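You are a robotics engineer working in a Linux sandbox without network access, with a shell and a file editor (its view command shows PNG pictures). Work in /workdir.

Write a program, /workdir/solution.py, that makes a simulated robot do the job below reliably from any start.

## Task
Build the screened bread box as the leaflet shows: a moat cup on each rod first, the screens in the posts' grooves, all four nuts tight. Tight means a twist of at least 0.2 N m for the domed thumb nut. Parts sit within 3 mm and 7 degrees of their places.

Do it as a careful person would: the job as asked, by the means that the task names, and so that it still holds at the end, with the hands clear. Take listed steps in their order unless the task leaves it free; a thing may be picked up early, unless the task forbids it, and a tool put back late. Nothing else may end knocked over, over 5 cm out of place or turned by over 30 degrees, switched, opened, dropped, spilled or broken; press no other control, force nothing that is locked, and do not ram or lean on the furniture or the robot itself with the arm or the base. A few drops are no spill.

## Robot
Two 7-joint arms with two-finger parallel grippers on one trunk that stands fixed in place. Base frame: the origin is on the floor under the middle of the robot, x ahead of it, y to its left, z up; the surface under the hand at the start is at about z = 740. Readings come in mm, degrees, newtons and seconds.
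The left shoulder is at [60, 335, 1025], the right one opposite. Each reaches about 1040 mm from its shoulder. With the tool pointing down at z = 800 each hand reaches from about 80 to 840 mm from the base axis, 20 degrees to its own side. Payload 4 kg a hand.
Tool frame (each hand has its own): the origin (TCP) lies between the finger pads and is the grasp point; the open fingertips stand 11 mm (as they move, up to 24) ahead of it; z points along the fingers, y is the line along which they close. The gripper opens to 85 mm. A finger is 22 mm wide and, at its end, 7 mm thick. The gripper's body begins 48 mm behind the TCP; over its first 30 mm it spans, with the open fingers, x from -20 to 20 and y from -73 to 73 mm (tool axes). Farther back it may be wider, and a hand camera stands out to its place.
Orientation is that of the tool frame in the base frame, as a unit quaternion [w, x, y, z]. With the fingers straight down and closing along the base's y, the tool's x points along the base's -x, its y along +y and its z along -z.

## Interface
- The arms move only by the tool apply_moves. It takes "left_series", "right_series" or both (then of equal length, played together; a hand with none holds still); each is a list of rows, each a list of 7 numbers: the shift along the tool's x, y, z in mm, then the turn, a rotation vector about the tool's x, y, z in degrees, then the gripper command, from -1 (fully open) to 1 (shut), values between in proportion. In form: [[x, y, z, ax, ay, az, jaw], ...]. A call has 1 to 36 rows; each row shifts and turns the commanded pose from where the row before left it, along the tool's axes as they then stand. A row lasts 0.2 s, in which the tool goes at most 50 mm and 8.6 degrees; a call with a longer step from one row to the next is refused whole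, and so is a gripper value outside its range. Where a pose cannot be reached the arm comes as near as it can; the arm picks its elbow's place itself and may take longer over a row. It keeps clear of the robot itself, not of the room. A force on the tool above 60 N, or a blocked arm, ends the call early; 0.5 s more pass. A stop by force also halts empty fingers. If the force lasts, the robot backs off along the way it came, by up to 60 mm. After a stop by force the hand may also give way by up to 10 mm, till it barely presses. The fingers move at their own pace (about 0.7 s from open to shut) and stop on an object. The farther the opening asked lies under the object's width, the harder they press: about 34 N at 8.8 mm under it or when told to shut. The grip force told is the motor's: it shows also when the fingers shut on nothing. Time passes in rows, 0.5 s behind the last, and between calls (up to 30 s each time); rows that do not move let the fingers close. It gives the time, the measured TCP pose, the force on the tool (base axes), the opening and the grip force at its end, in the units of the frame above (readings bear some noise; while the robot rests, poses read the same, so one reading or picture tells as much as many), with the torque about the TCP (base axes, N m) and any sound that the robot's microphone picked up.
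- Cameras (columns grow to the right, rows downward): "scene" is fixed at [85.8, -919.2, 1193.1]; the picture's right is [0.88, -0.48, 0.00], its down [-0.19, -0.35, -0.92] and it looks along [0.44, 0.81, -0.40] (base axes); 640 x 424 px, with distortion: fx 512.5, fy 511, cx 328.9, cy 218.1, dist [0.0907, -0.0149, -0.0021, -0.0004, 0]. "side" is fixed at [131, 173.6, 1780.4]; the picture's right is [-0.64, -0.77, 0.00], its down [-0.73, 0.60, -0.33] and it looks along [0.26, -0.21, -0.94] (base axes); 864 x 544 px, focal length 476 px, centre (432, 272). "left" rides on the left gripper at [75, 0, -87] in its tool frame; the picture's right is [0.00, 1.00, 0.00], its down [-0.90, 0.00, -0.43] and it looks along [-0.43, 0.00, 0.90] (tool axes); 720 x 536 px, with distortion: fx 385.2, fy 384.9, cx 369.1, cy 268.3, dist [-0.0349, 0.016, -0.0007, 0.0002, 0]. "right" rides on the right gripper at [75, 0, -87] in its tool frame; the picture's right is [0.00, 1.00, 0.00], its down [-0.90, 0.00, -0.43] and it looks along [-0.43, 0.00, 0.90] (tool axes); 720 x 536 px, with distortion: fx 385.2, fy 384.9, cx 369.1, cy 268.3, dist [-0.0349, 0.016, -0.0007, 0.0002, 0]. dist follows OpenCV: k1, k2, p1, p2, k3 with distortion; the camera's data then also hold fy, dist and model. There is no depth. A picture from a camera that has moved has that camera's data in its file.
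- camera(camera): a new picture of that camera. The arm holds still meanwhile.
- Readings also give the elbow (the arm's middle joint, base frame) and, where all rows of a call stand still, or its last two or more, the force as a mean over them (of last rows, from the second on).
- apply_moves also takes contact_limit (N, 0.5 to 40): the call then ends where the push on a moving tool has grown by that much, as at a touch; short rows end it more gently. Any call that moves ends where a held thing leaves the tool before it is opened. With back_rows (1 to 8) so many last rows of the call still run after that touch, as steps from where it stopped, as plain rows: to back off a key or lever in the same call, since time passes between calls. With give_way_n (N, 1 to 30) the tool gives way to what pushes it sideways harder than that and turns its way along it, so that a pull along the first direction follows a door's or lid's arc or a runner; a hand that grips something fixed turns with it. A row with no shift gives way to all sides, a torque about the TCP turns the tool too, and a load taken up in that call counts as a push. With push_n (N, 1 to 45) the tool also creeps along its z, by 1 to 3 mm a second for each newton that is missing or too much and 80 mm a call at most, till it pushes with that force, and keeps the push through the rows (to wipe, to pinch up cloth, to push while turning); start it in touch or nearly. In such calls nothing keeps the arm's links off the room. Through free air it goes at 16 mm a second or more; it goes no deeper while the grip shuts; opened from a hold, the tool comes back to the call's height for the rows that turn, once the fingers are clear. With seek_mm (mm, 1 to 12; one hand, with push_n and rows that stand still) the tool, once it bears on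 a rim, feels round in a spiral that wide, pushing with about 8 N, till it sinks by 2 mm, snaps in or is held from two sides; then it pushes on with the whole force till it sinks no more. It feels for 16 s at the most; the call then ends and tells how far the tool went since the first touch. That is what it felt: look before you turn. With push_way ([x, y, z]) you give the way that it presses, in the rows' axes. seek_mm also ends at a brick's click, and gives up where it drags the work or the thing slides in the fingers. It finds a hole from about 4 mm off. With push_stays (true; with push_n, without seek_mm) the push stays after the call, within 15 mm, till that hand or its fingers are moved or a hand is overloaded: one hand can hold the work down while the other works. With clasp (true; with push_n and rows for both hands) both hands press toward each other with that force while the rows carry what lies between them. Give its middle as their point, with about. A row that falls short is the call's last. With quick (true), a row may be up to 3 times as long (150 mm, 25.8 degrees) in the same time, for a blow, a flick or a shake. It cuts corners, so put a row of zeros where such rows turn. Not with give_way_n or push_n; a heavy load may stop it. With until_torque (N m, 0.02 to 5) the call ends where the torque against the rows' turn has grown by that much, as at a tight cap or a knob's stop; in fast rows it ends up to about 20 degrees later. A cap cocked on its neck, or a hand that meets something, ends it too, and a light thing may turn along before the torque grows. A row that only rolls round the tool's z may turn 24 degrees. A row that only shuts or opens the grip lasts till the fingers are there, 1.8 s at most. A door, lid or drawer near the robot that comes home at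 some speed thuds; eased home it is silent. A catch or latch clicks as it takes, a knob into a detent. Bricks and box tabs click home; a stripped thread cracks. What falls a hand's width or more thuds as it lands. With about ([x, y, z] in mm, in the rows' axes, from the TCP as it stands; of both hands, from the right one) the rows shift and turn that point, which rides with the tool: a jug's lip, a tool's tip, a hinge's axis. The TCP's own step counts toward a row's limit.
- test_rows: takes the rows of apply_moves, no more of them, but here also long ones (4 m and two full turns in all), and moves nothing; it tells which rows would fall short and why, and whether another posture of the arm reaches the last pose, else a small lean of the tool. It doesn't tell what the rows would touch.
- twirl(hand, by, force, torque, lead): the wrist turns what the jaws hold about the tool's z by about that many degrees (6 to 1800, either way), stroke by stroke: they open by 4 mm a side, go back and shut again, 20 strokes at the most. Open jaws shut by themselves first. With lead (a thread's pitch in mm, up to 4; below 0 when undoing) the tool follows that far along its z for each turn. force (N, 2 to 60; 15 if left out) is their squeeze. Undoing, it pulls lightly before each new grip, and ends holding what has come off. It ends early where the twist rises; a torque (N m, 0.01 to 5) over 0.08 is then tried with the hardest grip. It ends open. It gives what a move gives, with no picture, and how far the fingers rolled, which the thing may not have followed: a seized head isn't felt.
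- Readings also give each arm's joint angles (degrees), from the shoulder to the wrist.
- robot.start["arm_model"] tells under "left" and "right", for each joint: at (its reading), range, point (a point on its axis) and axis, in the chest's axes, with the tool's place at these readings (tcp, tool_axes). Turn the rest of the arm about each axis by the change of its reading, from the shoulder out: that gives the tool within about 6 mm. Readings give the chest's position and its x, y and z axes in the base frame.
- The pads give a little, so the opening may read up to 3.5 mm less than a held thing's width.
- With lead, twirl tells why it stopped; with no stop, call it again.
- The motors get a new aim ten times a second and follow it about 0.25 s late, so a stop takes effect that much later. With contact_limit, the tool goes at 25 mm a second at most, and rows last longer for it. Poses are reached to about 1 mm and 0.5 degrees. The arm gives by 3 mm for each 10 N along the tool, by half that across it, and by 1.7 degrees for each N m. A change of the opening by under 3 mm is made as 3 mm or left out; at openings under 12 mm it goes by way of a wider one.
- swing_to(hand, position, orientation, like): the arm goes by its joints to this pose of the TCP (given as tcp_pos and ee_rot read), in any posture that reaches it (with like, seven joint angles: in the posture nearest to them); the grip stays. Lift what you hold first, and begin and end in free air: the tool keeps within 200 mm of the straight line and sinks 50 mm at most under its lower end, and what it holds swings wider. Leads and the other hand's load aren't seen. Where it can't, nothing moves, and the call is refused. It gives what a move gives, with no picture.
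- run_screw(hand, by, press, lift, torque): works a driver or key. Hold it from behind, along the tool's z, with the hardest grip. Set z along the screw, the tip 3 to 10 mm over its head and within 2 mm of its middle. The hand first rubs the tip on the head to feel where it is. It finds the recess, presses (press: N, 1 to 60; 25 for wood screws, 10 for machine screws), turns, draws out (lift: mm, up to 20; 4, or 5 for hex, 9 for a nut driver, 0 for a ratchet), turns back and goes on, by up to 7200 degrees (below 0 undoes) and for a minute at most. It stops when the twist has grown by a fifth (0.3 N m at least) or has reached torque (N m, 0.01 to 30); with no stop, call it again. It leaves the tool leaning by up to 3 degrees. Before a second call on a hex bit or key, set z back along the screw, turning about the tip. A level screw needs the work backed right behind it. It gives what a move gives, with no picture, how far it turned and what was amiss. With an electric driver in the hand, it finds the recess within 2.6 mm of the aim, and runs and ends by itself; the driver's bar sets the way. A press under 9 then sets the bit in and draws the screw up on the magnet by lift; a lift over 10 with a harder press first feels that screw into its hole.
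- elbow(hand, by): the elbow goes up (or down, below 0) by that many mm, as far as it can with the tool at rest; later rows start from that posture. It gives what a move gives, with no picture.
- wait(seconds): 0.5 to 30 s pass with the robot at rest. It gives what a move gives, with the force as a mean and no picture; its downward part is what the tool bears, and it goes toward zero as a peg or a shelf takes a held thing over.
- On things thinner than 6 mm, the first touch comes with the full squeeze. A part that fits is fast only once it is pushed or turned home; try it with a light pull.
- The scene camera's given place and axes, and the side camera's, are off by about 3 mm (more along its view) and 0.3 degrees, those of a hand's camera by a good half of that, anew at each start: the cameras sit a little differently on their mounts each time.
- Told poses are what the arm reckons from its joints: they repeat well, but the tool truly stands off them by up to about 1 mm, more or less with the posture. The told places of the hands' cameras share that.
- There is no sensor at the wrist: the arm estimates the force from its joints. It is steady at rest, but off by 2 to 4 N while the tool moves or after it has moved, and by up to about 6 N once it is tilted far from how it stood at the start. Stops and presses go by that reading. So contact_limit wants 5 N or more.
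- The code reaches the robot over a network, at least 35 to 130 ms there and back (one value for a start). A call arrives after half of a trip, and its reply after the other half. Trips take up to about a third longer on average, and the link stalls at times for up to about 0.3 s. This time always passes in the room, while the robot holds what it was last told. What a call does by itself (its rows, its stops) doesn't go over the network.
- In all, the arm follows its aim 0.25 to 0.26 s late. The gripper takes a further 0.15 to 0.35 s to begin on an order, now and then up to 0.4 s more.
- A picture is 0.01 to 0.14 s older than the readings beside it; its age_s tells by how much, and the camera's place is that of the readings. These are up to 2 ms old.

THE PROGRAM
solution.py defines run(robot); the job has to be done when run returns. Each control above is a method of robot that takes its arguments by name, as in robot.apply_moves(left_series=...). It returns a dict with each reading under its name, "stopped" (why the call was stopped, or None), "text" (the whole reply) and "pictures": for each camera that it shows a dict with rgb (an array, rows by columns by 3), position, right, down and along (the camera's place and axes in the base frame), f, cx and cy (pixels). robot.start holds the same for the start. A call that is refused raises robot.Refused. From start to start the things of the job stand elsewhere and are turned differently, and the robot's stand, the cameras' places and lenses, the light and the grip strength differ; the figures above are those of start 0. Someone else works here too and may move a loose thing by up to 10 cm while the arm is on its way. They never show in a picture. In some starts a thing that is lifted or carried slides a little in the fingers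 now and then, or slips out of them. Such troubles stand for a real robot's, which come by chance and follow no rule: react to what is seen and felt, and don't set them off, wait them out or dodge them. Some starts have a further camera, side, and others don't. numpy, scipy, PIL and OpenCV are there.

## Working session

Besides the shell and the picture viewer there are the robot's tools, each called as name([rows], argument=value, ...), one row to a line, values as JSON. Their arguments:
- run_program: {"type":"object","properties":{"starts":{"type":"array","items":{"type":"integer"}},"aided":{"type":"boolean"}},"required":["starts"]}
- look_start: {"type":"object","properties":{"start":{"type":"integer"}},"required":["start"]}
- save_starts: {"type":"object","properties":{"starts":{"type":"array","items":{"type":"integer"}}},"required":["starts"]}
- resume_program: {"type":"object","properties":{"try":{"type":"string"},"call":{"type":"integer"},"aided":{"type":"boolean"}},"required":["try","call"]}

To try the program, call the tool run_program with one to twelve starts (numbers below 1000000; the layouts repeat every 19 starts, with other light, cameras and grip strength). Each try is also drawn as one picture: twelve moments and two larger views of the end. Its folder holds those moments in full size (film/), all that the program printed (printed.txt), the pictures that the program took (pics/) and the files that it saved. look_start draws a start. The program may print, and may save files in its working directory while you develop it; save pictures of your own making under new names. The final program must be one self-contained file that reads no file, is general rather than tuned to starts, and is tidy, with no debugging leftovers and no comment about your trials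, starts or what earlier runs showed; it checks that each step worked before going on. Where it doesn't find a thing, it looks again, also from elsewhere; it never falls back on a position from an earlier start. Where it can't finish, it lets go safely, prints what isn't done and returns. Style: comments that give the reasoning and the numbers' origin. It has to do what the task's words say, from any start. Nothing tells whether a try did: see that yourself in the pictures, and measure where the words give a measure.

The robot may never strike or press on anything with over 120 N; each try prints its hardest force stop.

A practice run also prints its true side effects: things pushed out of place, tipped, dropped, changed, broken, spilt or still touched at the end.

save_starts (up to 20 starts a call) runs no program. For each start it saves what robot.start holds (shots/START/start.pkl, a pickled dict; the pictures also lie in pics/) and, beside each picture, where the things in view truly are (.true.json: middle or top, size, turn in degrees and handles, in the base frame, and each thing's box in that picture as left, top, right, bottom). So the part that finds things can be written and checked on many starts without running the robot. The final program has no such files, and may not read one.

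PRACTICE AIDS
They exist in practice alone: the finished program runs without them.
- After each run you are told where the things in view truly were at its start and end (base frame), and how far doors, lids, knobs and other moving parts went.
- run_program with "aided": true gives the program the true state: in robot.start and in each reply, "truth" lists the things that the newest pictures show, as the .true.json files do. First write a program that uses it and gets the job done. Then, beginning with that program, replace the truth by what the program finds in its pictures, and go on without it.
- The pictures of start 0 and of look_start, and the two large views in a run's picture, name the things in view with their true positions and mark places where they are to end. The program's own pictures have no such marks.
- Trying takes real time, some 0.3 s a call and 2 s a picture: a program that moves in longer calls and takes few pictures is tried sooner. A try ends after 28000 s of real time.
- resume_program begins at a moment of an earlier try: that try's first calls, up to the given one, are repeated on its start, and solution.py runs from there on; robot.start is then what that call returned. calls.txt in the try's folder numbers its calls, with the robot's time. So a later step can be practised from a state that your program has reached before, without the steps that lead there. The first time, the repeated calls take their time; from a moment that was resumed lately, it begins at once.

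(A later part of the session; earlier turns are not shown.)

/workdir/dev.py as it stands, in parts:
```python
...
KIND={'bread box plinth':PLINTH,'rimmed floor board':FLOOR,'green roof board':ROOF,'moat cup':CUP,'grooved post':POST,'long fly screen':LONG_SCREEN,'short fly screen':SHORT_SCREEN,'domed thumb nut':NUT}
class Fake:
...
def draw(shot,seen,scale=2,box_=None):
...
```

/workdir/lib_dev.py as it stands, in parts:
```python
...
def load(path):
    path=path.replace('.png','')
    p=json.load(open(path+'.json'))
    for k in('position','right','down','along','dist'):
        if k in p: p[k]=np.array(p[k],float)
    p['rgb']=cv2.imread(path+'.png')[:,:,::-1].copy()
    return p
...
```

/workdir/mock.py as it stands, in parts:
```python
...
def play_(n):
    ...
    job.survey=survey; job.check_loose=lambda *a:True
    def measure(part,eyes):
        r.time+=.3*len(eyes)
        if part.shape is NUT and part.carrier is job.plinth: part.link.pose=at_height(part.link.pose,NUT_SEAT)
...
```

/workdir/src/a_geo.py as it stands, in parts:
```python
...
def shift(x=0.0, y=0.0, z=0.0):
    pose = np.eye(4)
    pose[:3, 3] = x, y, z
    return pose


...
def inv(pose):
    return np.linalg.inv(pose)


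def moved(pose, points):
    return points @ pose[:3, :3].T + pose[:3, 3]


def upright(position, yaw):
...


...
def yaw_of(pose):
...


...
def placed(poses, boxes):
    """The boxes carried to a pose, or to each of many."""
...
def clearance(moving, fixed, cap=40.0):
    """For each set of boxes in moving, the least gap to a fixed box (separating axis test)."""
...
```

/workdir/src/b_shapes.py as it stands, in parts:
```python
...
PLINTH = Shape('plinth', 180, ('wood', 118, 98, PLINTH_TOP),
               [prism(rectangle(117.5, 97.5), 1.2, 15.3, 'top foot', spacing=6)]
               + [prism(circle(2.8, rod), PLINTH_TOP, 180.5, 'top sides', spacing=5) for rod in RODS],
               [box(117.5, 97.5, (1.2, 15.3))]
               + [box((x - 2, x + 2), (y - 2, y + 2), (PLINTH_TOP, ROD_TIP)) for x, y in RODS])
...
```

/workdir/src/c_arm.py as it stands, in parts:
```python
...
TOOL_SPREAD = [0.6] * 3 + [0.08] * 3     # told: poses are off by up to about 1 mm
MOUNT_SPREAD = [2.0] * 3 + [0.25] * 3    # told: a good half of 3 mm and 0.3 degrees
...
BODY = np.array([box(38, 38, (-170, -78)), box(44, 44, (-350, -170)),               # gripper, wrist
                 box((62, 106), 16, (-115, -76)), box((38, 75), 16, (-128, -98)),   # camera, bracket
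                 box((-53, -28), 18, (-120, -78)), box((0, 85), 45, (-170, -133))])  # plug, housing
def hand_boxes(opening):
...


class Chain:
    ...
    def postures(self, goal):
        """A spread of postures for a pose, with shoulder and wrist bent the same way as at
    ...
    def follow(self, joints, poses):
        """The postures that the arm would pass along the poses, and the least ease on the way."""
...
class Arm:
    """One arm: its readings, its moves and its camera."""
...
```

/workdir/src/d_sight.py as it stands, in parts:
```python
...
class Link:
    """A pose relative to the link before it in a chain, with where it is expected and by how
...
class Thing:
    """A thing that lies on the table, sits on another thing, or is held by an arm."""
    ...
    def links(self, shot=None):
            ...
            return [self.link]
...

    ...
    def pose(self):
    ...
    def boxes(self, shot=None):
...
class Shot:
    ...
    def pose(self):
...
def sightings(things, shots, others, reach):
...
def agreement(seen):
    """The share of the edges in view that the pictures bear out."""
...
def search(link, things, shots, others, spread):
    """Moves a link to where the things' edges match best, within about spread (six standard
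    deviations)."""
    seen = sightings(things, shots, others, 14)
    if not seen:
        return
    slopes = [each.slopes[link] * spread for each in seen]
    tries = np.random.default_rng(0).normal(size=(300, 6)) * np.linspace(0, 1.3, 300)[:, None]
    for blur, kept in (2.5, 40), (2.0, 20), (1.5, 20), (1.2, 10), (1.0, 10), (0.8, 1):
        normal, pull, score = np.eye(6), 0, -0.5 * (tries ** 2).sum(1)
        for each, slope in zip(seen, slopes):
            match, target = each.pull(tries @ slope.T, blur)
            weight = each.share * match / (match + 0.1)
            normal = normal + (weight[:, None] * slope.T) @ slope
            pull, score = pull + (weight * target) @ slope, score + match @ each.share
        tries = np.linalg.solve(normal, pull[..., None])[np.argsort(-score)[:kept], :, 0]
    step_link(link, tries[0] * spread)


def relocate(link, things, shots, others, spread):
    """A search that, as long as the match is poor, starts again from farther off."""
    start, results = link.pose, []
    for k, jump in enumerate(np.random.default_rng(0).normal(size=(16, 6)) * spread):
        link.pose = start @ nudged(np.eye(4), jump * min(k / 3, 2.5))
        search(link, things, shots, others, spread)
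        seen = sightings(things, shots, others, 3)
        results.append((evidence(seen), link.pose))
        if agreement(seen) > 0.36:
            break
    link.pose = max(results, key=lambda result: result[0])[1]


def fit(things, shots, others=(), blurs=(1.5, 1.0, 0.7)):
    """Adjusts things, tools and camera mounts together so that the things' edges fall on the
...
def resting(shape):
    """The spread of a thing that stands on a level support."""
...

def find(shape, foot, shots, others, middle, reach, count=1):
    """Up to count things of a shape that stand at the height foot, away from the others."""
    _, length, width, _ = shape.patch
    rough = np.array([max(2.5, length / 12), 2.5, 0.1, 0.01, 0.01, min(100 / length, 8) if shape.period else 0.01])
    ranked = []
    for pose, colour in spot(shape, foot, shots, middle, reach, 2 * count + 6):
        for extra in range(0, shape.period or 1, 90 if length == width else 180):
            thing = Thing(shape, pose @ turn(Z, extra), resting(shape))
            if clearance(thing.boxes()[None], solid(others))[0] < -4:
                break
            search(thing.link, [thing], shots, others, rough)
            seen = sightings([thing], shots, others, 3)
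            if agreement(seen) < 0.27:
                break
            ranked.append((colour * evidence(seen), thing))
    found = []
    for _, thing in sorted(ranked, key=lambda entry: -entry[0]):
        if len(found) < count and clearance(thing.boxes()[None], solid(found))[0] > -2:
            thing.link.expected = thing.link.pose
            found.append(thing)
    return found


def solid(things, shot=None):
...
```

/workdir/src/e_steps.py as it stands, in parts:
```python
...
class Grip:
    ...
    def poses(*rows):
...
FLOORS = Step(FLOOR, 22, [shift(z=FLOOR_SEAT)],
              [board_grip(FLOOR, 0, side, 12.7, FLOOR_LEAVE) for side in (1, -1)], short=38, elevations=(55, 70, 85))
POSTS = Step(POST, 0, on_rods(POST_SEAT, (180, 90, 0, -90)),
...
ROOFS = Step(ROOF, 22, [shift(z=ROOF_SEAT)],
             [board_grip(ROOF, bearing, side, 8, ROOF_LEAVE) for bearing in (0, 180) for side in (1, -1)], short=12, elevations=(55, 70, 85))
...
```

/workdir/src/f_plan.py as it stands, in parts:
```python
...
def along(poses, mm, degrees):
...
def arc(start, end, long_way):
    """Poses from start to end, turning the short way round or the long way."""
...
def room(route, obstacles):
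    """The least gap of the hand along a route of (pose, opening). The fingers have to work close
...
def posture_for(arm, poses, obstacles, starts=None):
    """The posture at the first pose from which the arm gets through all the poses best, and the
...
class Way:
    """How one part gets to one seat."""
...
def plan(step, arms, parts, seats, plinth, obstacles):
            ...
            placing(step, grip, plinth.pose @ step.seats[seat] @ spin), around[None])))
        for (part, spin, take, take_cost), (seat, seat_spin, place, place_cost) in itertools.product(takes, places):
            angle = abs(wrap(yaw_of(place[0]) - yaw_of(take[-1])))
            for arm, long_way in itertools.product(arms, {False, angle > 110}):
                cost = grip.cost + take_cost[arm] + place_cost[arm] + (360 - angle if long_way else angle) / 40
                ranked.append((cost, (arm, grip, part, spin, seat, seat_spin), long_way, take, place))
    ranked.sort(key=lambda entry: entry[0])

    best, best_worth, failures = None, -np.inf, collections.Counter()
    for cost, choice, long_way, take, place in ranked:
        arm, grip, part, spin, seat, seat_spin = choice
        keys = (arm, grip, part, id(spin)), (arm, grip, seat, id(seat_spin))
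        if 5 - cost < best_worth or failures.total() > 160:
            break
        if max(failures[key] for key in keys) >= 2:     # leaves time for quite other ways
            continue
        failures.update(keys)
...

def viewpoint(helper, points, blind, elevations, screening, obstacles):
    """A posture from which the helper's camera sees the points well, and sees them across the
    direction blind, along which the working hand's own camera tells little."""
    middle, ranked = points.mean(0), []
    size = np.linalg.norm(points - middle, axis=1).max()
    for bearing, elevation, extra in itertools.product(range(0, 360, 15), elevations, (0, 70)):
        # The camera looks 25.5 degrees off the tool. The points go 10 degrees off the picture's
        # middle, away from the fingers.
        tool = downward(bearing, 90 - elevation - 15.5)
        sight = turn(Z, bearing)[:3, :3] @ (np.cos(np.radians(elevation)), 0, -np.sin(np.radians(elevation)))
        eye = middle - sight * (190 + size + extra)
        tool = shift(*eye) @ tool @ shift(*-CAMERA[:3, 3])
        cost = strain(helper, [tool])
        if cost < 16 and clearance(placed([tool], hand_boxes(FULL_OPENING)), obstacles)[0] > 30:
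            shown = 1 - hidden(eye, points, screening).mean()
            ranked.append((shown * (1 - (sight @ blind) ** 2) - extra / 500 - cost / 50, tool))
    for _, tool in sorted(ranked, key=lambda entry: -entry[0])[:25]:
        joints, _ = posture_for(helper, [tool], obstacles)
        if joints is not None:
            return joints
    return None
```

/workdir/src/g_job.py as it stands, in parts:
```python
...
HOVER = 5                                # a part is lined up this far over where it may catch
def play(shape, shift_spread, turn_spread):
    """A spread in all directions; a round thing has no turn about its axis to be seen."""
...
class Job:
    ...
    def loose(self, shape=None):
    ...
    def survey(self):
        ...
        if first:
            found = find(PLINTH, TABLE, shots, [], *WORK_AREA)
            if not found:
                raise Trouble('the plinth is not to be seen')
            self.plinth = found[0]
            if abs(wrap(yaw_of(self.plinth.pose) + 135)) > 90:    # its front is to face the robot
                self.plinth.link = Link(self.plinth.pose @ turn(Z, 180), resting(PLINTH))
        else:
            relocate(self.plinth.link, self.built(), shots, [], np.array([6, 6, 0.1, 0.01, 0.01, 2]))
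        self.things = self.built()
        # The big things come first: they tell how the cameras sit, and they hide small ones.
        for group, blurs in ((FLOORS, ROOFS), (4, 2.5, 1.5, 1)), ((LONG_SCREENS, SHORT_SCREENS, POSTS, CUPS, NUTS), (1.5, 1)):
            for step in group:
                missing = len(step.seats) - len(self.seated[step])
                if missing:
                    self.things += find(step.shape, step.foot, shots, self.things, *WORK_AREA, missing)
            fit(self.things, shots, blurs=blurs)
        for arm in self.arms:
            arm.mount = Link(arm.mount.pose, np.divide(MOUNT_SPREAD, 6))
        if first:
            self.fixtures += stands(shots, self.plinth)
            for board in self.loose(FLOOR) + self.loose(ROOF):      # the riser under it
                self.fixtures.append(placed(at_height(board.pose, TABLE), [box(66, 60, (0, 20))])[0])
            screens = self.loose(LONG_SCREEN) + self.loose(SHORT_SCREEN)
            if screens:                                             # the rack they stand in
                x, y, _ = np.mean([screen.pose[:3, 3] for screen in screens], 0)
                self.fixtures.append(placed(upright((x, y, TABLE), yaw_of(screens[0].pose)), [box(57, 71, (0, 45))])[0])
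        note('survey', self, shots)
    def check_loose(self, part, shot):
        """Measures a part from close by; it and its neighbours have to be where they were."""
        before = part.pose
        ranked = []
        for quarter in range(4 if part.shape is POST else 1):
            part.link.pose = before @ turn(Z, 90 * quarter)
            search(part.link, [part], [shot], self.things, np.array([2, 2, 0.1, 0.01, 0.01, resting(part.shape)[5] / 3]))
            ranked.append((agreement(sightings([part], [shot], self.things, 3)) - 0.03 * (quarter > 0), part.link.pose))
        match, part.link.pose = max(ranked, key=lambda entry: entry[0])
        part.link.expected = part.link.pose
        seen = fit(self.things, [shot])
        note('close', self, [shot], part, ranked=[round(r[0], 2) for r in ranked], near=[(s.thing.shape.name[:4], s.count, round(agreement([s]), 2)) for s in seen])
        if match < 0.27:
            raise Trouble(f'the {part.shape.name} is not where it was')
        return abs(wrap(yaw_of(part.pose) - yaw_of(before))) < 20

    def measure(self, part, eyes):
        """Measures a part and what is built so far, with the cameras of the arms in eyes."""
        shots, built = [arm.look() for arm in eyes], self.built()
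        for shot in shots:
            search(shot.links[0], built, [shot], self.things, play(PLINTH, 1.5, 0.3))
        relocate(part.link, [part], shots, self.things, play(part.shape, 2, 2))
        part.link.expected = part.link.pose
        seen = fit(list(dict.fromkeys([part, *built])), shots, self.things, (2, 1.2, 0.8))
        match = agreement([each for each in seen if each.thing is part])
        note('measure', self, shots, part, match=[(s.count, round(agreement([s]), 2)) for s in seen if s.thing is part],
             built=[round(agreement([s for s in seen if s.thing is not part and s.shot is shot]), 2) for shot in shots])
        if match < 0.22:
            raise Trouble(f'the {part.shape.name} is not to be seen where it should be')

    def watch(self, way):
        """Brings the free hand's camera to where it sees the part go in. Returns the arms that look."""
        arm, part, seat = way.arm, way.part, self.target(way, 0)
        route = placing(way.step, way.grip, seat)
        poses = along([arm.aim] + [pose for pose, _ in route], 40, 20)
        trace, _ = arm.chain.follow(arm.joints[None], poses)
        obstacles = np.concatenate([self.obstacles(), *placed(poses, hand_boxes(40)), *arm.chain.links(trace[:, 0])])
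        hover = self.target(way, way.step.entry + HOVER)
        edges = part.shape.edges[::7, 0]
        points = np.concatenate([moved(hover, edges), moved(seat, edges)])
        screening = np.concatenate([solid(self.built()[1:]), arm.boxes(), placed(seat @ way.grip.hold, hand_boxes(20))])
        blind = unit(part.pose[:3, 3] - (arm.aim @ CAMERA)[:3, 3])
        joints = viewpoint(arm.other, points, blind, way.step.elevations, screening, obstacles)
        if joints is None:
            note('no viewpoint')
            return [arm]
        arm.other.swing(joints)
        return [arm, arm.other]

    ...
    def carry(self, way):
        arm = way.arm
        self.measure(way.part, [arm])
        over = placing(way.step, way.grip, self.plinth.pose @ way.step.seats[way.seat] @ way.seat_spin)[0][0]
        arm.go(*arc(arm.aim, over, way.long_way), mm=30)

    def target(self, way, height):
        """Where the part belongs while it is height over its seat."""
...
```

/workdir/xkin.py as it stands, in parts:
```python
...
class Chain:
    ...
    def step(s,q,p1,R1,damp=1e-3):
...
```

```bash
cd /workdir; for s in 0 1 2 6; do echo == $s; grep -E " (way|down|seated|STOP|refused)" runs/023_start$s/notes.txt | cut -d' ' -f1-3,5- | cut -c1-110 | sed 's/stopped in row//; s/the force on the.*force/ force/' | awk '/floor/{f=1} f||/down/' | cut -c1-90 | head -14; done; echo; sed -n '/floor board/,$p' runs/023_start0/notes.txt | cut -c1-200 | head -32; echo; tail -n 24 runs/023_start5/notes.txt | cut -c1-200
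```

```text
== 0
  54 t145 c41 down height=-0.1 stopped=None force=[0.0, 0.2, 2.1]
  87 t211 c44 down height=-0.2 stopped=None force=[-0.3, 0.2, -0.1]
 117 p42 c47 down height=-0.9 stopped=None force=[0.3, 1.5, 6.7]
 147 p52 c50 down height=-1.3 stopped= 7 (right hand):  force=[0.2, -0.8, 2.2
 152 p54 c51 way what=floor board arm=left at=[542. 235. 762.] seat=0 grip=0 ease=29
 186 p66 c55 down height=122.1 stopped= 3 (left hand):  force=[0.3, 3.3, 1.5
 192 p70 c56 down height=122.9 stopped= 6 (left hand):  force=[0.4, 4.1, 0.1
 198 p74 c57 down height=122.8 stopped= 7 (left hand):  force=[1.4, 4.2, 0.5
 204 p78 c58 down height=122.0 stopped= 7 (left hand):  force=[2.0, 2.8, 1.1
 210 p82 c59 down height=122.6 stopped= 7 (left hand):  force=[1.5, 2.9, 0.6
 219 p88 c61 down height=122.8 stopped= 8 (left hand):  force=[0.4, 3.3, 0.1
== 1
  60 t150 c39 down height=-0.6 stopped=None force=[-1.5, -1.7, 3.6]
  89 t208 c42 down height=-1.0 stopped=None force=[-0.7, -0.6, 3.3]
 119 p44 c45 down height=-0.4 stopped=None force=[1.2, -1.8, 3.5]
 149 p54 c48 down height=0.2 stopped=None force=[0.0, -3.9, 2.6]
 154 p56 c49 way what=floor board arm=left at=[509. 191. 761.] seat=0 grip=0 ease=36
 184 p66 c52 down height=122.1 stopped= 3 (left hand):  force=[-1.4, -1.2, 2
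 190 p70 c53 down height=121.1 stopped= 7 (left hand):  force=[-1.8, -0.1, 1
 199 p76 c55 down height=122.7 stopped= 6 (left hand):  force=[-3.2, -0.3, 3
 205 p80 c56 down height=122.7 stopped= 7 (left hand):  force=[-1.8, 1.8, 1.
 217 p88 c58 down height=122.7 stopped= 7 (left hand):  force=[-3.9, -1.1, 0
 229 p96 c60 down height=122.6 stopped= 7 (left hand):  force=[-0.4, -0.8, 1
== 2
  55 t145 c40 down height=-0.5 stopped=None force=[-0.5, 2.6, 5.0]
  90 t204 c43 down height=-0.1 stopped=None force=[0.5, 0.8, 2.7]
 123 p46 c46 down height=-0.8 stopped=None force=[0.2, 1.5, 7.4]
 153 p56 c50 down height=0.2 stopped=None force=[1.6, 1.6, 7.1]
 158 p58 c50 way what=floor board arm=left at=[575. 233. 762.] seat=0 grip=0 ease=31
 185 p66 c53 down height=120.7 stopped= 9 (left hand):  force=[0.8, 3.9, 0.7
 197 p74 c55 down height=121.9 stopped= 6 (left hand):  force=[3.2, 3.1, 0.9
 206 p80 c57 down height=122.0 stopped= 7 (left hand):  force=[3.1, 2.8, 0.2
 212 p84 c58 down height=122.0 stopped= 7 (left hand):  force=[2.6, 2.3, -0.
 221 p90 c59 down height=125.6 stopped= 7 (left hand):  force=[2.1, 2.5, -0.
 227 p94 c60 down height=122.3 stopped= 9 (left hand):  force=[0.8, 2.5, -0.
== 6
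  55 t153 c39 down height=0.3 stopped=None force=[-0.7, 1.5, -0.2]
  84 t209 c42 down height=-1.0 stopped=None force=[-1.0, 1.8, 0.9]
 113 p40 c45 down height=-0.6 stopped=None force=[2.1, 1.6, 1.1]
 142 p50 c48 down height=-0.4 stopped=None force=[0.2, 0.6, -0.6]
 147 p52 c49 way what=floor board arm=left at=[604. 227. 762.] seat=0 grip=0 ease=30
 181 p64 c53 down height=122.3 stopped= 9 (left hand):  force=[1.7, 4.3, -3.
 187 p68 c54 down height=122.2 stopped= 6 (left hand):  force=[1.2, 2.6, -4.
 193 p72 c55 down height=122.5 stopped= 6 (left hand):  force=[1.4, 3.8, -3.
 199 p76 c56 down height=122.4 stopped= 7 (left hand):  force=[0.0, 3.0, -2.
 205 p80 c57 down height=122.6 stopped= 7 (left hand):  force=[0.3, 3.1, -2.
 211 p84 c58 down height=123.0 stopped= 7 (left hand):  force=[2.1, 3.9, -2.

 152 p54 t346 c51 way what=floor board arm=left at=[542. 235. 762.] seat=0 grip=0 ease=29
 157 p55 t364 c52 close ranked=[(0.53)] near=[('plin', 385, (0.59)), ('floo', 279, (0.56)), ('roof', 281, (0.54)), ('long', 134, (0.62)), ('long', 8, (0.48)), ('post', 281, (0.62)), ('post', 409, (0.5
 169 p56 t381 c52 measure match=[(48, (0.67))] built=[(0.56)] at=[539.7 226.3 940.6] tilt=0.3 true-est=[ 0.3 -1.3] foot=940.0 plinth=[2.2 2.1]
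 173 p58 t388 c53 measure match=[(74, (0.64)), (248, (0.75))] built=[(0.64), 0.0] at=[508.3 -52.8 943.7] tilt=0.7 true-est=[-0.3 -0.3] foot=942.0 plinth=[1.9 1.2]
 176 p60 t390 c54 measure match=[(68, (0.63)), (253, (0.77))] built=[(0.62), 0.0] at=[510.6 -42.6 927.5] tilt=0.4 true-est=[0.4 0.6] foot=926.0 plinth=[1.6 1. ]
 176 p60 t390 c54 line miss=[ 1.21 -0.69  1.13 -0.38 -0.01  0.46] offset=2.47
 179 p62 t392 c54 measure match=[(96, (0.63)), (252, (0.77))] built=[(0.64), 0.0] at=[510.1 -41.7 926.6] tilt=0.2 true-est=[-0.1 -0.3] foot=926.0 plinth=[1.7 1.5]
 179 p62 t392 c54 line miss=[ 0.75  0.67 -0.07  0.09  0.11  0.01] offset=1.03
 182 p64 t394 c55 measure match=[(92, (0.62)), (253, (0.75))] built=[(0.66), 0.0] at=[509.9 -42.5 927. ] tilt=0.2 true-est=[ 0.1 -0.5] foot=926.0 plinth=[1.7 1.4]
 182 p64 t394 c55 line miss=[ 0.54 -0.14  0.32  0.07  0.07 -0.04] offset=0.67
 186 p66 t398 c55 measure match=[(83, (0.59)), (256, (0.76))] built=[(0.64), (0.31)] at=[509.6 -41.8 910.6] tilt=0.3 true-est=[ 0.4 -0.2] foot=909.0 plinth=[1.7 0.7]
 186 p66 t398 c55 down height=122.1 stopped=stopped in row 3 (left hand): the force on the too force=[0.3, 3.3, 1.5]
 189 p68 t400 c56 measure match=[(72, (0.58)), (253, (0.78))] built=[(0.64), 0.0] at=[509.4 -41.6 915.5] tilt=0.3 true-est=[-0.4 -0.4] foot=914.0 plinth=[1.6 1.1]
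 189 p68 t400 c56 line miss=[-0.    0.47  0.06 -0.28  0.07 -0.16] offset=0.83
 192 p70 t403 c56 measure match=[(59, (0.58)), (255, (0.76))] built=[(0.63), (0.38)] at=[509.7 -41.7 911.2] tilt=0.8 true-est=[ 0.3 -0.4] foot=909.0 plinth=[1.5 0.3]
 192 p70 t403 c56 down height=122.9 stopped=stopped in row 6 (left hand): the force on the too force=[0.4, 4.1, 0.1]
 195 p72 t405 c57 measure match=[(94, (0.59)), (255, (0.78))] built=[(0.63), 0.0] at=[509.4 -41.  915.1] tilt=0.6 true-est=[-0.4  0.1] foot=914.0 plinth=[0.6 0.8]
 195 p72 t405 c57 line miss=[-0.02  0.78 -1.38  0.62  0.04 -0.07] offset=0.89
 198 p74 t407 c57 measure match=[(67, (0.58)), (255, (0.76))] built=[(0.64), (0.45)] at=[509.3 -41.6 911.3] tilt=0.8 true-est=[-0.3 -0.5] foot=909.0 plinth=[0.9 0.7]
 198 p74 t407 c57 down height=122.8 stopped=stopped in row 7 (left hand): the force on the too force=[1.4, 4.2, 0.5]
 201 p76 t409 c58 measure match=[(92, (0.61)), (253, (0.77))] built=[(0.63), 0.0] at=[509.  -41.8 915.8] tilt=0.3 true-est=[-0.  -0.1] foot=915.0 plinth=[1.  1.4]
 201 p76 t409 c58 line miss=[ 0.04  0.59 -0.45  0.25 -0.01 -0.15] offset=0.86
 204 p78 t412 c58 measure match=[(85, (0.56)), (254, (0.76))] built=[(0.62), (0.34)] at=[508.9 -42.1 910.7] tilt=0.3 true-est=[0.1 0.1] foot=909.0 plinth=[1.3 1. ]
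 204 p78 t412 c58 down height=122.0 stopped=stopped in row 7 (left hand): the force on the too force=[2.0, 2.8, 1.1]
 207 p80 t414 c59 measure match=[(70, (0.57)), (255, (0.77))] built=[(0.63), 0.0] at=[508.9 -42.2 915.4] tilt=0.2 true-est=[0.1 0.2] foot=914.0 plinth=[1.2 1.2]
 207 p80 t414 c59 line miss=[ 0.01 -0.07 -0.04 -0.25  0.13  0.  ] offset=0.07
 210 p82 t416 c59 measure match=[(63, (0.59)), (256, (0.75))] built=[(0.64), (0.4)] at=[508.8 -42.  911.1] tilt=0.6 true-est=[ 0.2 -0.1] foot=909.0 plinth=[1.1 0.9]
 210 p82 t416 c59 down height=122.6 stopped=stopped in row 7 (left hand): the force on the too force=[1.5, 2.9, 0.6]
 213 p84 t418 c60 measure match=[(72, (0.57)), (253, (0.78))] built=[(0.66), 0.0] at=[509.1 -41.7 916. ] tilt=0.3 true-est=[-0.  -0.3] foot=915.0 plinth=[1.5 1.1]
 213 p84 t418 c60 line miss=[ 0.54  0.32 -0.13 -0.09 -0.24  0.17] offset=1.02
 216 p86 t420 c60 measure match=[(68, (0.56)), (254, (0.79))] built=[(0.63), 0.0] at=[508.7 -42.  916. ] tilt=0.1 true-est=[ 0.3 -0. ] foot=915.0 plinth=[1.3 1.3]
 216 p86 t420 c60 line miss=[ 0.02  0.33 -0.06 -0.11 -0.02 -0.  ] offset=0.36

  84 p30 t194 c43 measure match=[(184, (0.68)), (182, (0.67))] built=[(0.32), (0.48)] at=[553.2  95.7 926.4] tilt=0.3 true-est=[-0.2  0.3] foot=926.0 plinth=[-2.6 -1.5]
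  84 p30 t194 c43 line miss=[-0.04  0.03  0.42  0.22  0.16  0.  ] offset=0.11
  87 p32 t196 c43 measure match=[(176, (0.68)), (171, (0.68))] built=[(0.34), (0.47)] at=[552.2  95.2 921.7] tilt=1.4 true-est=[0.4 0.6] foot=920.0 plinth=[-2.7 -1.6]
  87 p32 t196 c43 down height=165.6 stopped=stopped in row 7 (right hand): the force on the to force=[-1.0, -0.7, 0.0]
  90 p34 t198 c43 measure match=[(176, (0.66)), (171, (0.67))] built=[(0.34), (0.48)] at=[553.7  95.6 927. ] tilt=0.2 true-est=[0.3 0.3] foot=927.0 plinth=[-2.6 -1.6]
  90 p34 t198 c43 line miss=[ 0.52 -0.18  0.32 -0.1  -0.19 -0.  ] offset=0.55
  93 p36 t200 c44 measure match=[(176, (0.65)), (172, (0.69))] built=[(0.33), (0.48)] at=[554.2  95.9 921.8] tilt=0.3 true-est=[-0.1  0.2] foot=921.0 plinth=[-2.7 -1.6]
  93 p36 t200 c44 down height=165.7 stopped=stopped in row 7 (right hand): the force on the to force=[0.3, -0.3, 1.1]
  96 p38 t202 c44 measure match=[(177, (0.66)), (171, (0.67))] built=[(0.32), (0.48)] at=[553.9  96.2 926.7] tilt=0.2 true-est=[0.  0.8] foot=926.0 plinth=[-2.7 -1.8]
  96 p38 t202 c44 line miss=[ 0.53  0.19 -0.15  0.05  0.24 -0.  ] offset=0.69
  99 p40 t205 c44 measure match=[(177, (0.69)), (173, (0.69))] built=[(0.34), (0.48)] at=[553.2  96.1 921.5] tilt=0.1 true-est=[-0.2  0.9] foot=921.0 plinth=[-2.9 -1.9]
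  99 p40 t205 c44 down height=165.2 stopped=stopped in row 7 (right hand): the force on the to force=[-0.8, 0.9, 2.1]
 102 p42 t206 c45 measure match=[(176, (0.68)), (171, (0.68))] built=[(0.29), (0.49)] at=[553.9  95.6 926.3] tilt=0.1 true-est=[0.1 0.4] foot=926.0 plinth=[-2.7 -1.5]
 102 p42 t206 c45 line miss=[ 0.59 -0.14  0.02  0.11  0.09  0.  ] offset=0.67
 105 p44 t209 c45 measure match=[(177, (0.68)), (173, (0.68))] built=[(0.33), (0.49)] at=[553.4  95.3 921.7] tilt=0.2 true-est=[-0.5  0.7] foot=921.0 plinth=[-2.7 -1.5]
 105 p44 t209 c45 down height=165.7 stopped=stopped in row 7 (right hand): the force on the to force=[0.7, -1.4, 1.8]
 108 p46 t211 c45 measure match=[(177, (0.67)), (173, (0.68))] built=[(0.31), (0.48)] at=[553.3  96.1 926.4] tilt=0.4 true-est=[-0.3  0.9] foot=926.0 plinth=[-2.7 -1.7]
 108 p46 t211 c45 line miss=[ 0.1   0.03 -0.41 -0.28 -0.29  0.  ] offset=0.19
 111 p48 t213 c46 measure match=[(178, (0.67)), (172, (0.69))] built=[(0.32), (0.49)] at=[554.4  95.5 921.7] tilt=1.2 true-est=[-0.6  0.2] foot=921.0 plinth=[-2.8 -1.8]
 111 p48 t213 c46 down height=165.6 stopped=stopped in row 8 (right hand): the force on the to force=[-0.6, -1.1, 1.7]
 114 p50 t215 c46 measure match=[(179, (0.64)), (175, (0.65))] built=[(0.34), (0.48)] at=[553.4  96.5 926.4] tilt=0.2 true-est=[-0.4  0.6] foot=926.0 plinth=[-2.6 -1.6]
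 114 p50 t215 c46 line miss=[ 0.13  0.62 -0.21  0.05 -0.22 -0.  ] offset=0.63
 117 p52 t218 c46 measure match=[(177, (0.65)), (173, (0.65))] built=[(0.34), (0.48)] at=[553.7  96.3 921.9] tilt=0.3 true-est=[0.3 0.6] foot=921.0 plinth=[-2.7 -1.6]
 117 p52 t218 c46 down height=165.8 stopped=stopped in row 7 (right hand): the force on the to force=[0.9, -1.4, 1.9]
```

```bash
cd /workdir; cat >> dev.py <<'E'
SH={s.name:s for s in KIND.values()}
class Re:
    """rebuilds the job of a logged run just after (after=True) or before a note at a call number"""
    def __init__(s,run,call,after=True,tag=None):
        d=f'/workdir/runs/{run}'; L=s.L=pickle.load(open(d+'/log.pkl','rb')); S=pickle.load(open(d+'/snap.pkl','rb'))
        k=[i for i,x in enumerate(S) if x['call']==call and tag in(None,x['tag'])][0]; now=S[k]; sn=now if after else S[k-1]
        fk=Fake(); fk.start=dict(L[0][2]); job=s.job=Job(fk); st=job.arms[0].state; arms={a.name:a for a in job.arms}
        for a,m in zip(job.arms,sn['mounts']): a.mount=Link(m,np.divide(MOUNT_SPREAD,6))
        job.fixtures=sn['fixtures']; job.things=[]
        for j,(n,p,c) in enumerate(sn['things']):
            t=Thing(SH[n],p,resting(SH[n])); job.things.append(t)
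            if n=='plinth': job.plinth=t
            elif c=='plinth': t.carrier=job.plinth; t.link=Link(inv(job.plinth.pose)@p,play(t.shape,.7,1))
            if now['things'][j][2] in arms:
                c=now['things'][j][2]; t.carrier=arms[c]; src=sn if sn['things'][j][2]==c else now
                t.link=Link(inv(src['tools'][c=='right'])@src['things'][j][1],play(t.shape,3,3))
        s.part=job.things[now['part']] if now['part'] is not None else None
        files={c:[f for f in sorted(glob.glob(f'{d}/pics/*_{c}.png'),key=lambda f:int(f.split('/')[-1].split('_')[0])) if '/000_' not in f] for c in arms}
        pics=[]; n=len(now['cams'])
        for i,(nm,kw,r) in enumerate(L[:call+1]):
            if nm=='camera': pics.append((kw['camera'],r,files[kw['camera']].pop(0)))
            elif i and 'refused' not in r: st.update(r)
        for a in job.arms: a.aim=a.pose; a.link=Link(a.pose,TOOL_SPREAD)
        s.shots=[]; s.truth=[]; s.pics=pics[-n:]; s.fk=fk
        for c,r,f in s.pics: s.shots.append(s.look(c)); s.truth+=r.get('truth',[])
        s.eyes=[arms[c] for c,_,_ in s.pics]
        if after:
            for a,p in zip(job.arms,sn['tools']): a.link.pose=p
    def look(s,name):
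        c,r,f=[p for p in s.pics if p[0]==name][0]
        p=dict(r['pictures'][c]); p['rgb']=cv2.imread(f)[:,:,::-1].copy(); s.fk.reply={'pictures':{c:p}}
        sh=Arm.look([a for a in s.job.arms if a.name==c][0]); sh.file=f; return sh
    def live(s):
        for a in s.job.arms: a.look=(lambda n:lambda:s.last.append(s.look(n)) or s.last[-1])(a.name)
        s.last=[]
    def show(s,out='v1.png',scale=1.3,shots=None,raw=False):
        shots=shots or s.shots; seen=sightings(s.job.things,shots,[],3)
        im=np.hstack([draw(x,[] if raw else seen,scale) for x in shots]); cv2.imwrite(out,im); return seen
E
cat > show.py <<'E'
from dev import *
ims=[]
for a in sys.argv[1:]:
    run,call=a.split(':')[:2]; r=Re(run,int(call)); r.show(scale=1.15,raw=a.endswith(':r')); ims.append(cv2.imread('v1.png'))
W=max(i.shape[1] for i in ims)
cv2.imwrite('v1.png',np.vstack([np.pad(i,((0,0),(0,W-i.shape[1]),(0,0))) for i in ims]))
E
python show.py 023_start0:210 023_start5:84; grep -n measure runs/023_start5/notes.txt | head -12 | cut -c1-190
```

```text
4:  42 p14 t117 c38 measure match=[(182, (0.64))] built=[0.0] at=[ 281.1 -267.9  941.4] tilt=0.6 true-est=[-1.2  0.8] foot=941.0 plinth=[0.1 0.3]
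5:  46 p16 t125 c39 measure match=[(183, (0.68)), (160, (0.6))] built=[(0.63), (0.67)] at=[554.2 -83.2 941.4] tilt=0.1 true-est=[-0.1  0.3] foot=941.0 plinth=[ 0.1 -0.2]
6:  49 p18 t127 c39 measure match=[(182, (0.67)), (153, (0.69))] built=[(0.7), (0.67)] at=[554.8 -82.7 927.1] tilt=0.1 true-est=[-0.7  0.6] foot=927.0 plinth=[-0.1 -0.1]
8:  55 p20 t144 c40 measure match=[(172, (0.56)), (138, (0.75))] built=[(0.76), (0.68)] at=[555.2 -82.9 756. ] tilt=0.4 true-est=[-0.1  1. ] foot=756.0 plinth=[-0.2 -0. ]
10:  60 p22 t149 c40 measure match=[(55, (0.66)), (215, (0.74))] built=[(0.6), (0.69)] at=[554.9 -82.7 755.9] tilt=0.3 true-est=[0.1 0.8] foot=756.0 plinth=[-0.1 -0.1]
14:  74 p24 t180 c41 measure match=[(184, (0.71))] built=[(0.59)] at=[ 352.2 -430.7  941.5] tilt=0.3 true-est=[-0.3  0.7] foot=941.0 plinth=[-3.4 -3.2]
15:  78 p26 t191 c42 measure match=[(185, (0.67)), (182, (0.69))] built=[(0.28), (0.49)] at=[553.9  97.6 941.2] tilt=0.3 true-est=[0.1 0.5] foot=941.0 plinth=[-2.7 -1.7]
16:  81 p28 t192 c42 measure match=[(183, (0.68)), (181, (0.67))] built=[(0.33), (0.48)] at=[553.5  96.7 926. ] tilt=0.3 true-est=[0.4 0.3] foot=925.0 plinth=[-2.6 -1.5]
18:  84 p30 t194 c43 measure match=[(184, (0.68)), (182, (0.67))] built=[(0.32), (0.48)] at=[553.2  95.7 926.4] tilt=0.3 true-est=[-0.2  0.3] foot=926.0 plinth=[-2.6 -1.5]
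20:  87 p32 t196 c43 measure match=[(176, (0.68)), (171, (0.68))] built=[(0.34), (0.47)] at=[552.2  95.2 921.7] tilt=1.4 true-est=[0.4 0.6] foot=920.0 plinth=[-2.7 -1.6]
22:  90 p34 t198 c43 measure match=[(176, (0.66)), (171, (0.67))] built=[(0.34), (0.48)] at=[553.7  95.6 927. ] tilt=0.2 true-est=[0.3 0.3] foot=927.0 plinth=[-2.6 -1.6]
24:  93 p36 t200 c44 measure match=[(176, (0.65)), (172, (0.69))] built=[(0.33), (0.48)] at=[554.2  95.9 921.8] tilt=0.3 true-est=[-0.1  0.2] foot=921.0 plinth=[-2.7 -1.6]
```

View /workdir/v1.png

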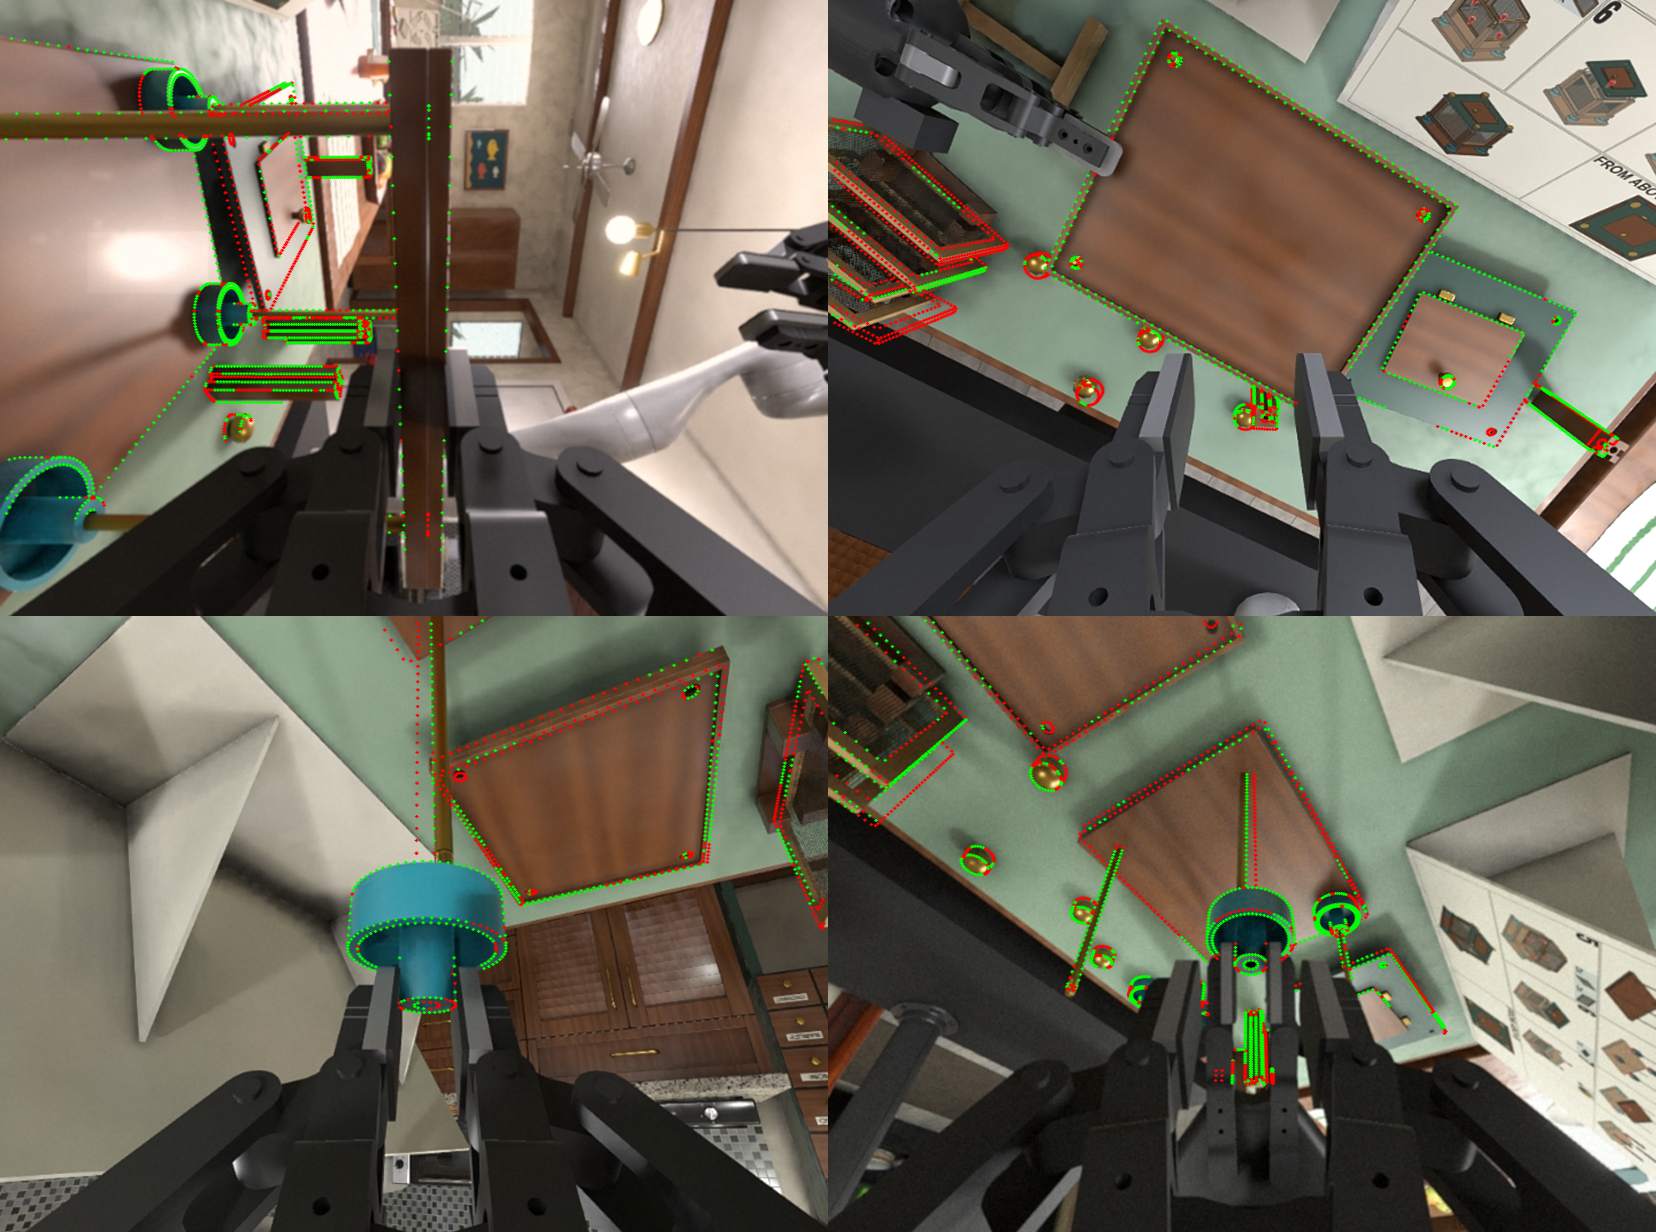

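```bash
cd /workdir; python - <<'E'
s=open('src/d_sight.py').read()
s=s.replace("seen = sightings(things, shots, others, 14)","seen = sightings(things, shots, others, 18)")
s=s.replace('''def find(shape''','''def settle(thing, spread):
    """Expects a thing to stand level where it was last seen, give or take spread."""
    link = thing.link
    link.expected = upright((*link.pose[:2, 3], link.expected[2, 3]), yaw_of(link.pose))
    link.spread = np.array([spread, spread, 0.3, 0.1, 0.1, 50 * spread / thing.shape.patch[1] if thing.shape.period else 0.01])


def find(shape''')
s=s.replace("            thing.link.expected = thing.link.pose\n            found.append(thing)","            settle(thing, 5)\n            found.append(thing)")
open('src/d_sight.py','w').write(s)

s=open('src/g_job.py').read()
s=s.replace("""            fit(self.things, shots, blurs=blurs)
        for arm""","""            fit(self.things, shots, blurs=blurs)
        for thing in [self.plinth] + self.loose():
            settle(thing, 0.5)
        for arm""")
s=s.replace("""            relocate(self.plinth.link, self.built(), shots, [], np.array([6, 6, 0.1, 0.01, 0.01, 2]))
""","""            relocate(self.plinth.link, self.built(), shots, [], np.array([6, 6, 0.1, 0.01, 0.01, 2]))
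            settle(self.plinth, 5)
""")
s=s.replace("        part.link.expected = part.link.pose\n        seen = fit(self.things, [shot])","        settle(part, 2)\n        seen = fit(self.things, [shot])")
old=s[s.index("    def measure("):s.index("        match = agreement([each for each in seen if each.thing is part])")]
new='''    def measure(self, part, eyes, with_box=True):
        """Measures a part against what is built so far, with the cameras of the arms in eyes."""
        shots, built = [arm.look() for arm in eyes], self.built() if with_box else []
        if with_box:         # the plinth is loose, and any touch may have nudged it
            relocate(self.plinth.link, built, shots, self.things, np.array([1.5, 1.5, 0.1, 0.01, 0.01, 0.5]))
            for shot in shots:
                search(shot.links[0], built, [shot], self.things, np.array(TOOL_SPREAD))
            settle(self.plinth, 1.5)
        relocate(part.link, [part], shots, self.things, play(part.shape, 2, 2))
        part.link.expected = part.link.pose
        seen = fit(list(dict.fromkeys([part, *built])), shots, self.things, (2, 1.2, 0.8))
        settle(self.plinth, 0.5)
'''
s=s.replace(old,new)
s=s.replace("        self.measure(way.part, [arm])\n        over","        self.measure(way.part, [arm], with_box=False)\n        over")
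old=s[s.index("        hover = self.target(way, way.step.entry + HOVER)"):s.index("        blind = ")]
new='''        hover = self.target(way, way.step.entry + HOVER)
        edges, base = part.shape.edges[::7, 0], moved(self.plinth.pose, PLINTH.edges[::9, 0])
        screening = np.concatenate([solid(self.built()[1:]), arm.boxes(), placed(seat @ way.grip.hold, hand_boxes(20))])
        points = np.concatenate([moved(hover, edges), moved(seat, edges)])
        if way.step in (FLOORS, ROOFS):      # a board hides the plinth from above
            points = np.concatenate([moved(hover @ shift(z=part.shape.height), edges), base])
            screening = np.concatenate([screening, placed(hover, part.shape.boxes)])
'''
s=s.replace(old,new)
open('src/g_job.py','w').write(s)
s=open('src/e_steps.py').read()
s=s.replace("elevations=(55, 70, 85)","elevations=(45, 55)")
open('src/e_steps.py','w').write(s)

s=open('src/f_plan.py').read()
old=s[s.index("    best, best_worth, failures"):s.index("def viewpoint")]
new='''    known = {}

    def reachable(arm, poses):
        if (arm, id(poses)) not in known:
            joints = arm.chain.postures(poses[0])
            known[arm, id(poses)] = clearance(placed(poses, BODY), arm.other.parked).min() > 0 \\
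                and len(joints) and arm.chain.follow(joints, along(poses, 40, 8))[1].max() > 3
        return known[arm, id(poses)]

    best, best_worth, failures = None, -np.inf, collections.Counter()
    for cost, choice, long_way, take, place in ranked:
        arm, grip, part = choice[:3]
        keys = (arm, id(take)), (arm, id(place))
        if 5 - cost < best_worth or failures.total() > 400:
            break
        # Few tries with each take and each place leave time for quite other ways.
        if max(failures[key] for key in keys) >= 3 or not (reachable(arm, take) and reachable(arm, place)):
            continue
        failures.update(keys)
        carry = arc(take[-1], place[0], long_way)
        if room([(pose, grip.width) for pose in carry], around[part]) < 8:
            continue
        joints, ease = posture_for(arm, take + carry + place, np.concatenate([around[part], arm.other.parked]))
        worth = min(ease, 15) / 3 - cost
        if ease > 3 and worth > best_worth:
            best, best_worth = Way(step, *choice), worth
            best.joints, best.long_way, best.ease = joints, long_way, ease
    return best


'''
s=s.replace(old,new)
open('src/f_plan.py','w').write(s)
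E
cat > redo.py <<'E'
from dev import *
import dev
def note(tag,job=None,shots=(),part=None,**k): print('  ',tag,k)
dev.note=note
def terr(r,t):
    c=[np.array(x['centre'])-moved(t.pose,np.array([0,0,t.shape.height/2])) for x in r.truth if KIND.get(x['name']) is t.shape]
    return min(c,key=np.linalg.norm)[:2].round(1) if c else None
for a in sys.argv[1:]:
    run,call=a.split(':'); r=Re(run,int(call),after=False); r.live(); t0=time.time()
    r.job.measure(r.part,r.eyes); print(a,'part',terr(r,r.part),'plinth',terr(r,r.job.plinth),round(time.time()-t0,1))
    r.show(shots=r.last,scale=1.15)
E
python redo.py 023_start5:78 023_start5:84; python mock.py 5 & python mock.py 11; wait
```

```text
   measure {'match': [(184, np.float64(0.67)), (182, np.float64(0.69))], 'built': [np.float64(0.28), np.float64(0.49)]}
023_start5:78 part [-0.   0.4] plinth [-2.7 -1.6] 0.5
   measure {'match': [(184, np.float64(0.69)), (182, np.float64(0.68))], 'built': [np.float64(0.33), np.float64(0.48)]}
023_start5:84 part [-0.3  0.3] plinth [-2.6 -1.5] 0.4Traceback (most recent call last):
  File "/workdir/mock.py", line 81, in <module>
    for n in map(int,sys.argv[1:]): play_(n)
                                    ~~~~~^^^
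  File "/workdir/mock.py", line 70, in play_
    try: job.fit_part(step)
         ~~~~~~~~~~~~^^^^^^
  File "/workdir/src/g_job.py", line 326, in fit_part
    self.carry(way)
    ~~~~~~~~~~^^^^^
  File "/workdir/src/g_job.py", line 207, in carry
    self.measure(way.part, [arm], with_box=False)
    ~~~~~~~~~~~~^^^^^^^^^^^^^^^^^^^^^^^^^^^^^^^^^
TypeError: play_.<locals>.measure() got an unexpected keyword argument 'with_box'
Traceback (most recent call last):
  File "/workdir/mock.py", line 81, in <module>
    for n in map(int,sys.argv[1:]): play_(n)
                                    ~~~~~^^^
  File "/workdir/mock.py", line 70, in play_
    try: job.fit_part(step)
         ~~~~~~~~~~~~^^^^^^
  File "/workdir/src/g_job.py", line 326, in fit_part
    self.carry(way)
    ~~~~~~~~~~^^^^^
  File "/workdir/src/g_job.py", line 207, in carry
    self.measure(way.part, [arm], with_box=False)
    ~~~~~~~~~~~~^^^^^^^^^^^^^^^^^^^^^^^^^^^^^^^^^
TypeError: play_.<locals>.measure() got an unexpected keyword argument 'with_box'
```

```bash
cd /workdir; sed -i 's/def measure(part,eyes):/def measure(part,eyes,**k):/' mock.py; sed -i 's/if agreement(seen) > 0.36:/if agreement(seen) > 0.45:/' src/d_sight.py; sed -i 's/np.array(\[1.5, 1.5, 0.1, 0.01, 0.01, 0.5\])/np.array([2.5, 2.5, 0.1, 0.01, 0.01, 1.2])/' src/g_job.py; sed -i "s/round(time.time()-t0,1))/round(time.time()-t0,1),yaw_of(r.job.plinth.pose),tilt_of(r.job.plinth.pose),r.job.plinth.pose[2,3])/" redo.py; python redo.py 023_start5:78 023_start5:84; python mock.py 5 & python mock.py 11; wait
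```

```text
   measure {'match': [(185, np.float64(0.67)), (182, np.float64(0.69))], 'built': [np.float64(0.67), np.float64(0.62)]}
023_start5:78 part [0.1 0.6] plinth [ 0.3 -0.1] 0.7 -87.86962060508533 0.031151146748046605 740.1111008317162
   measure {'match': [(184, np.float64(0.69)), (182, np.float64(0.68))], 'built': [np.float64(0.7), np.float64(0.61)]}
023_start5:84 part [-0.1  0.5] plinth [0.5 0.1] 0.6 -87.87513044561739 0.043413102925172774 740.1332792493032
11 t=1011 cup0:l28 cup3:l16 cup2:l25 !!there is no way for a cup to its seat floor0:l30 post0:l31 post2:l26 post1:l30 post3:r27 long 0:r30 long 1:r26 short0:r29 short1:r34 roof0:r33 nut0:r28 nut3:l16 (blind) nut1:l28 !!there is no way for a nut to its seat
5 t=1066 cup3:l26 cup0:r23 cup1:l23 !!there is no way for a cup to its seat floor0:l23 post2:l21 post1:l32 post0:l36 post3:l34 long 0:l21 long 1:r24 short0:r28 short1:r34 roof0:r20 nut0:r34 nut3:l16 (blind) nut2:l24 nut1:r19
```

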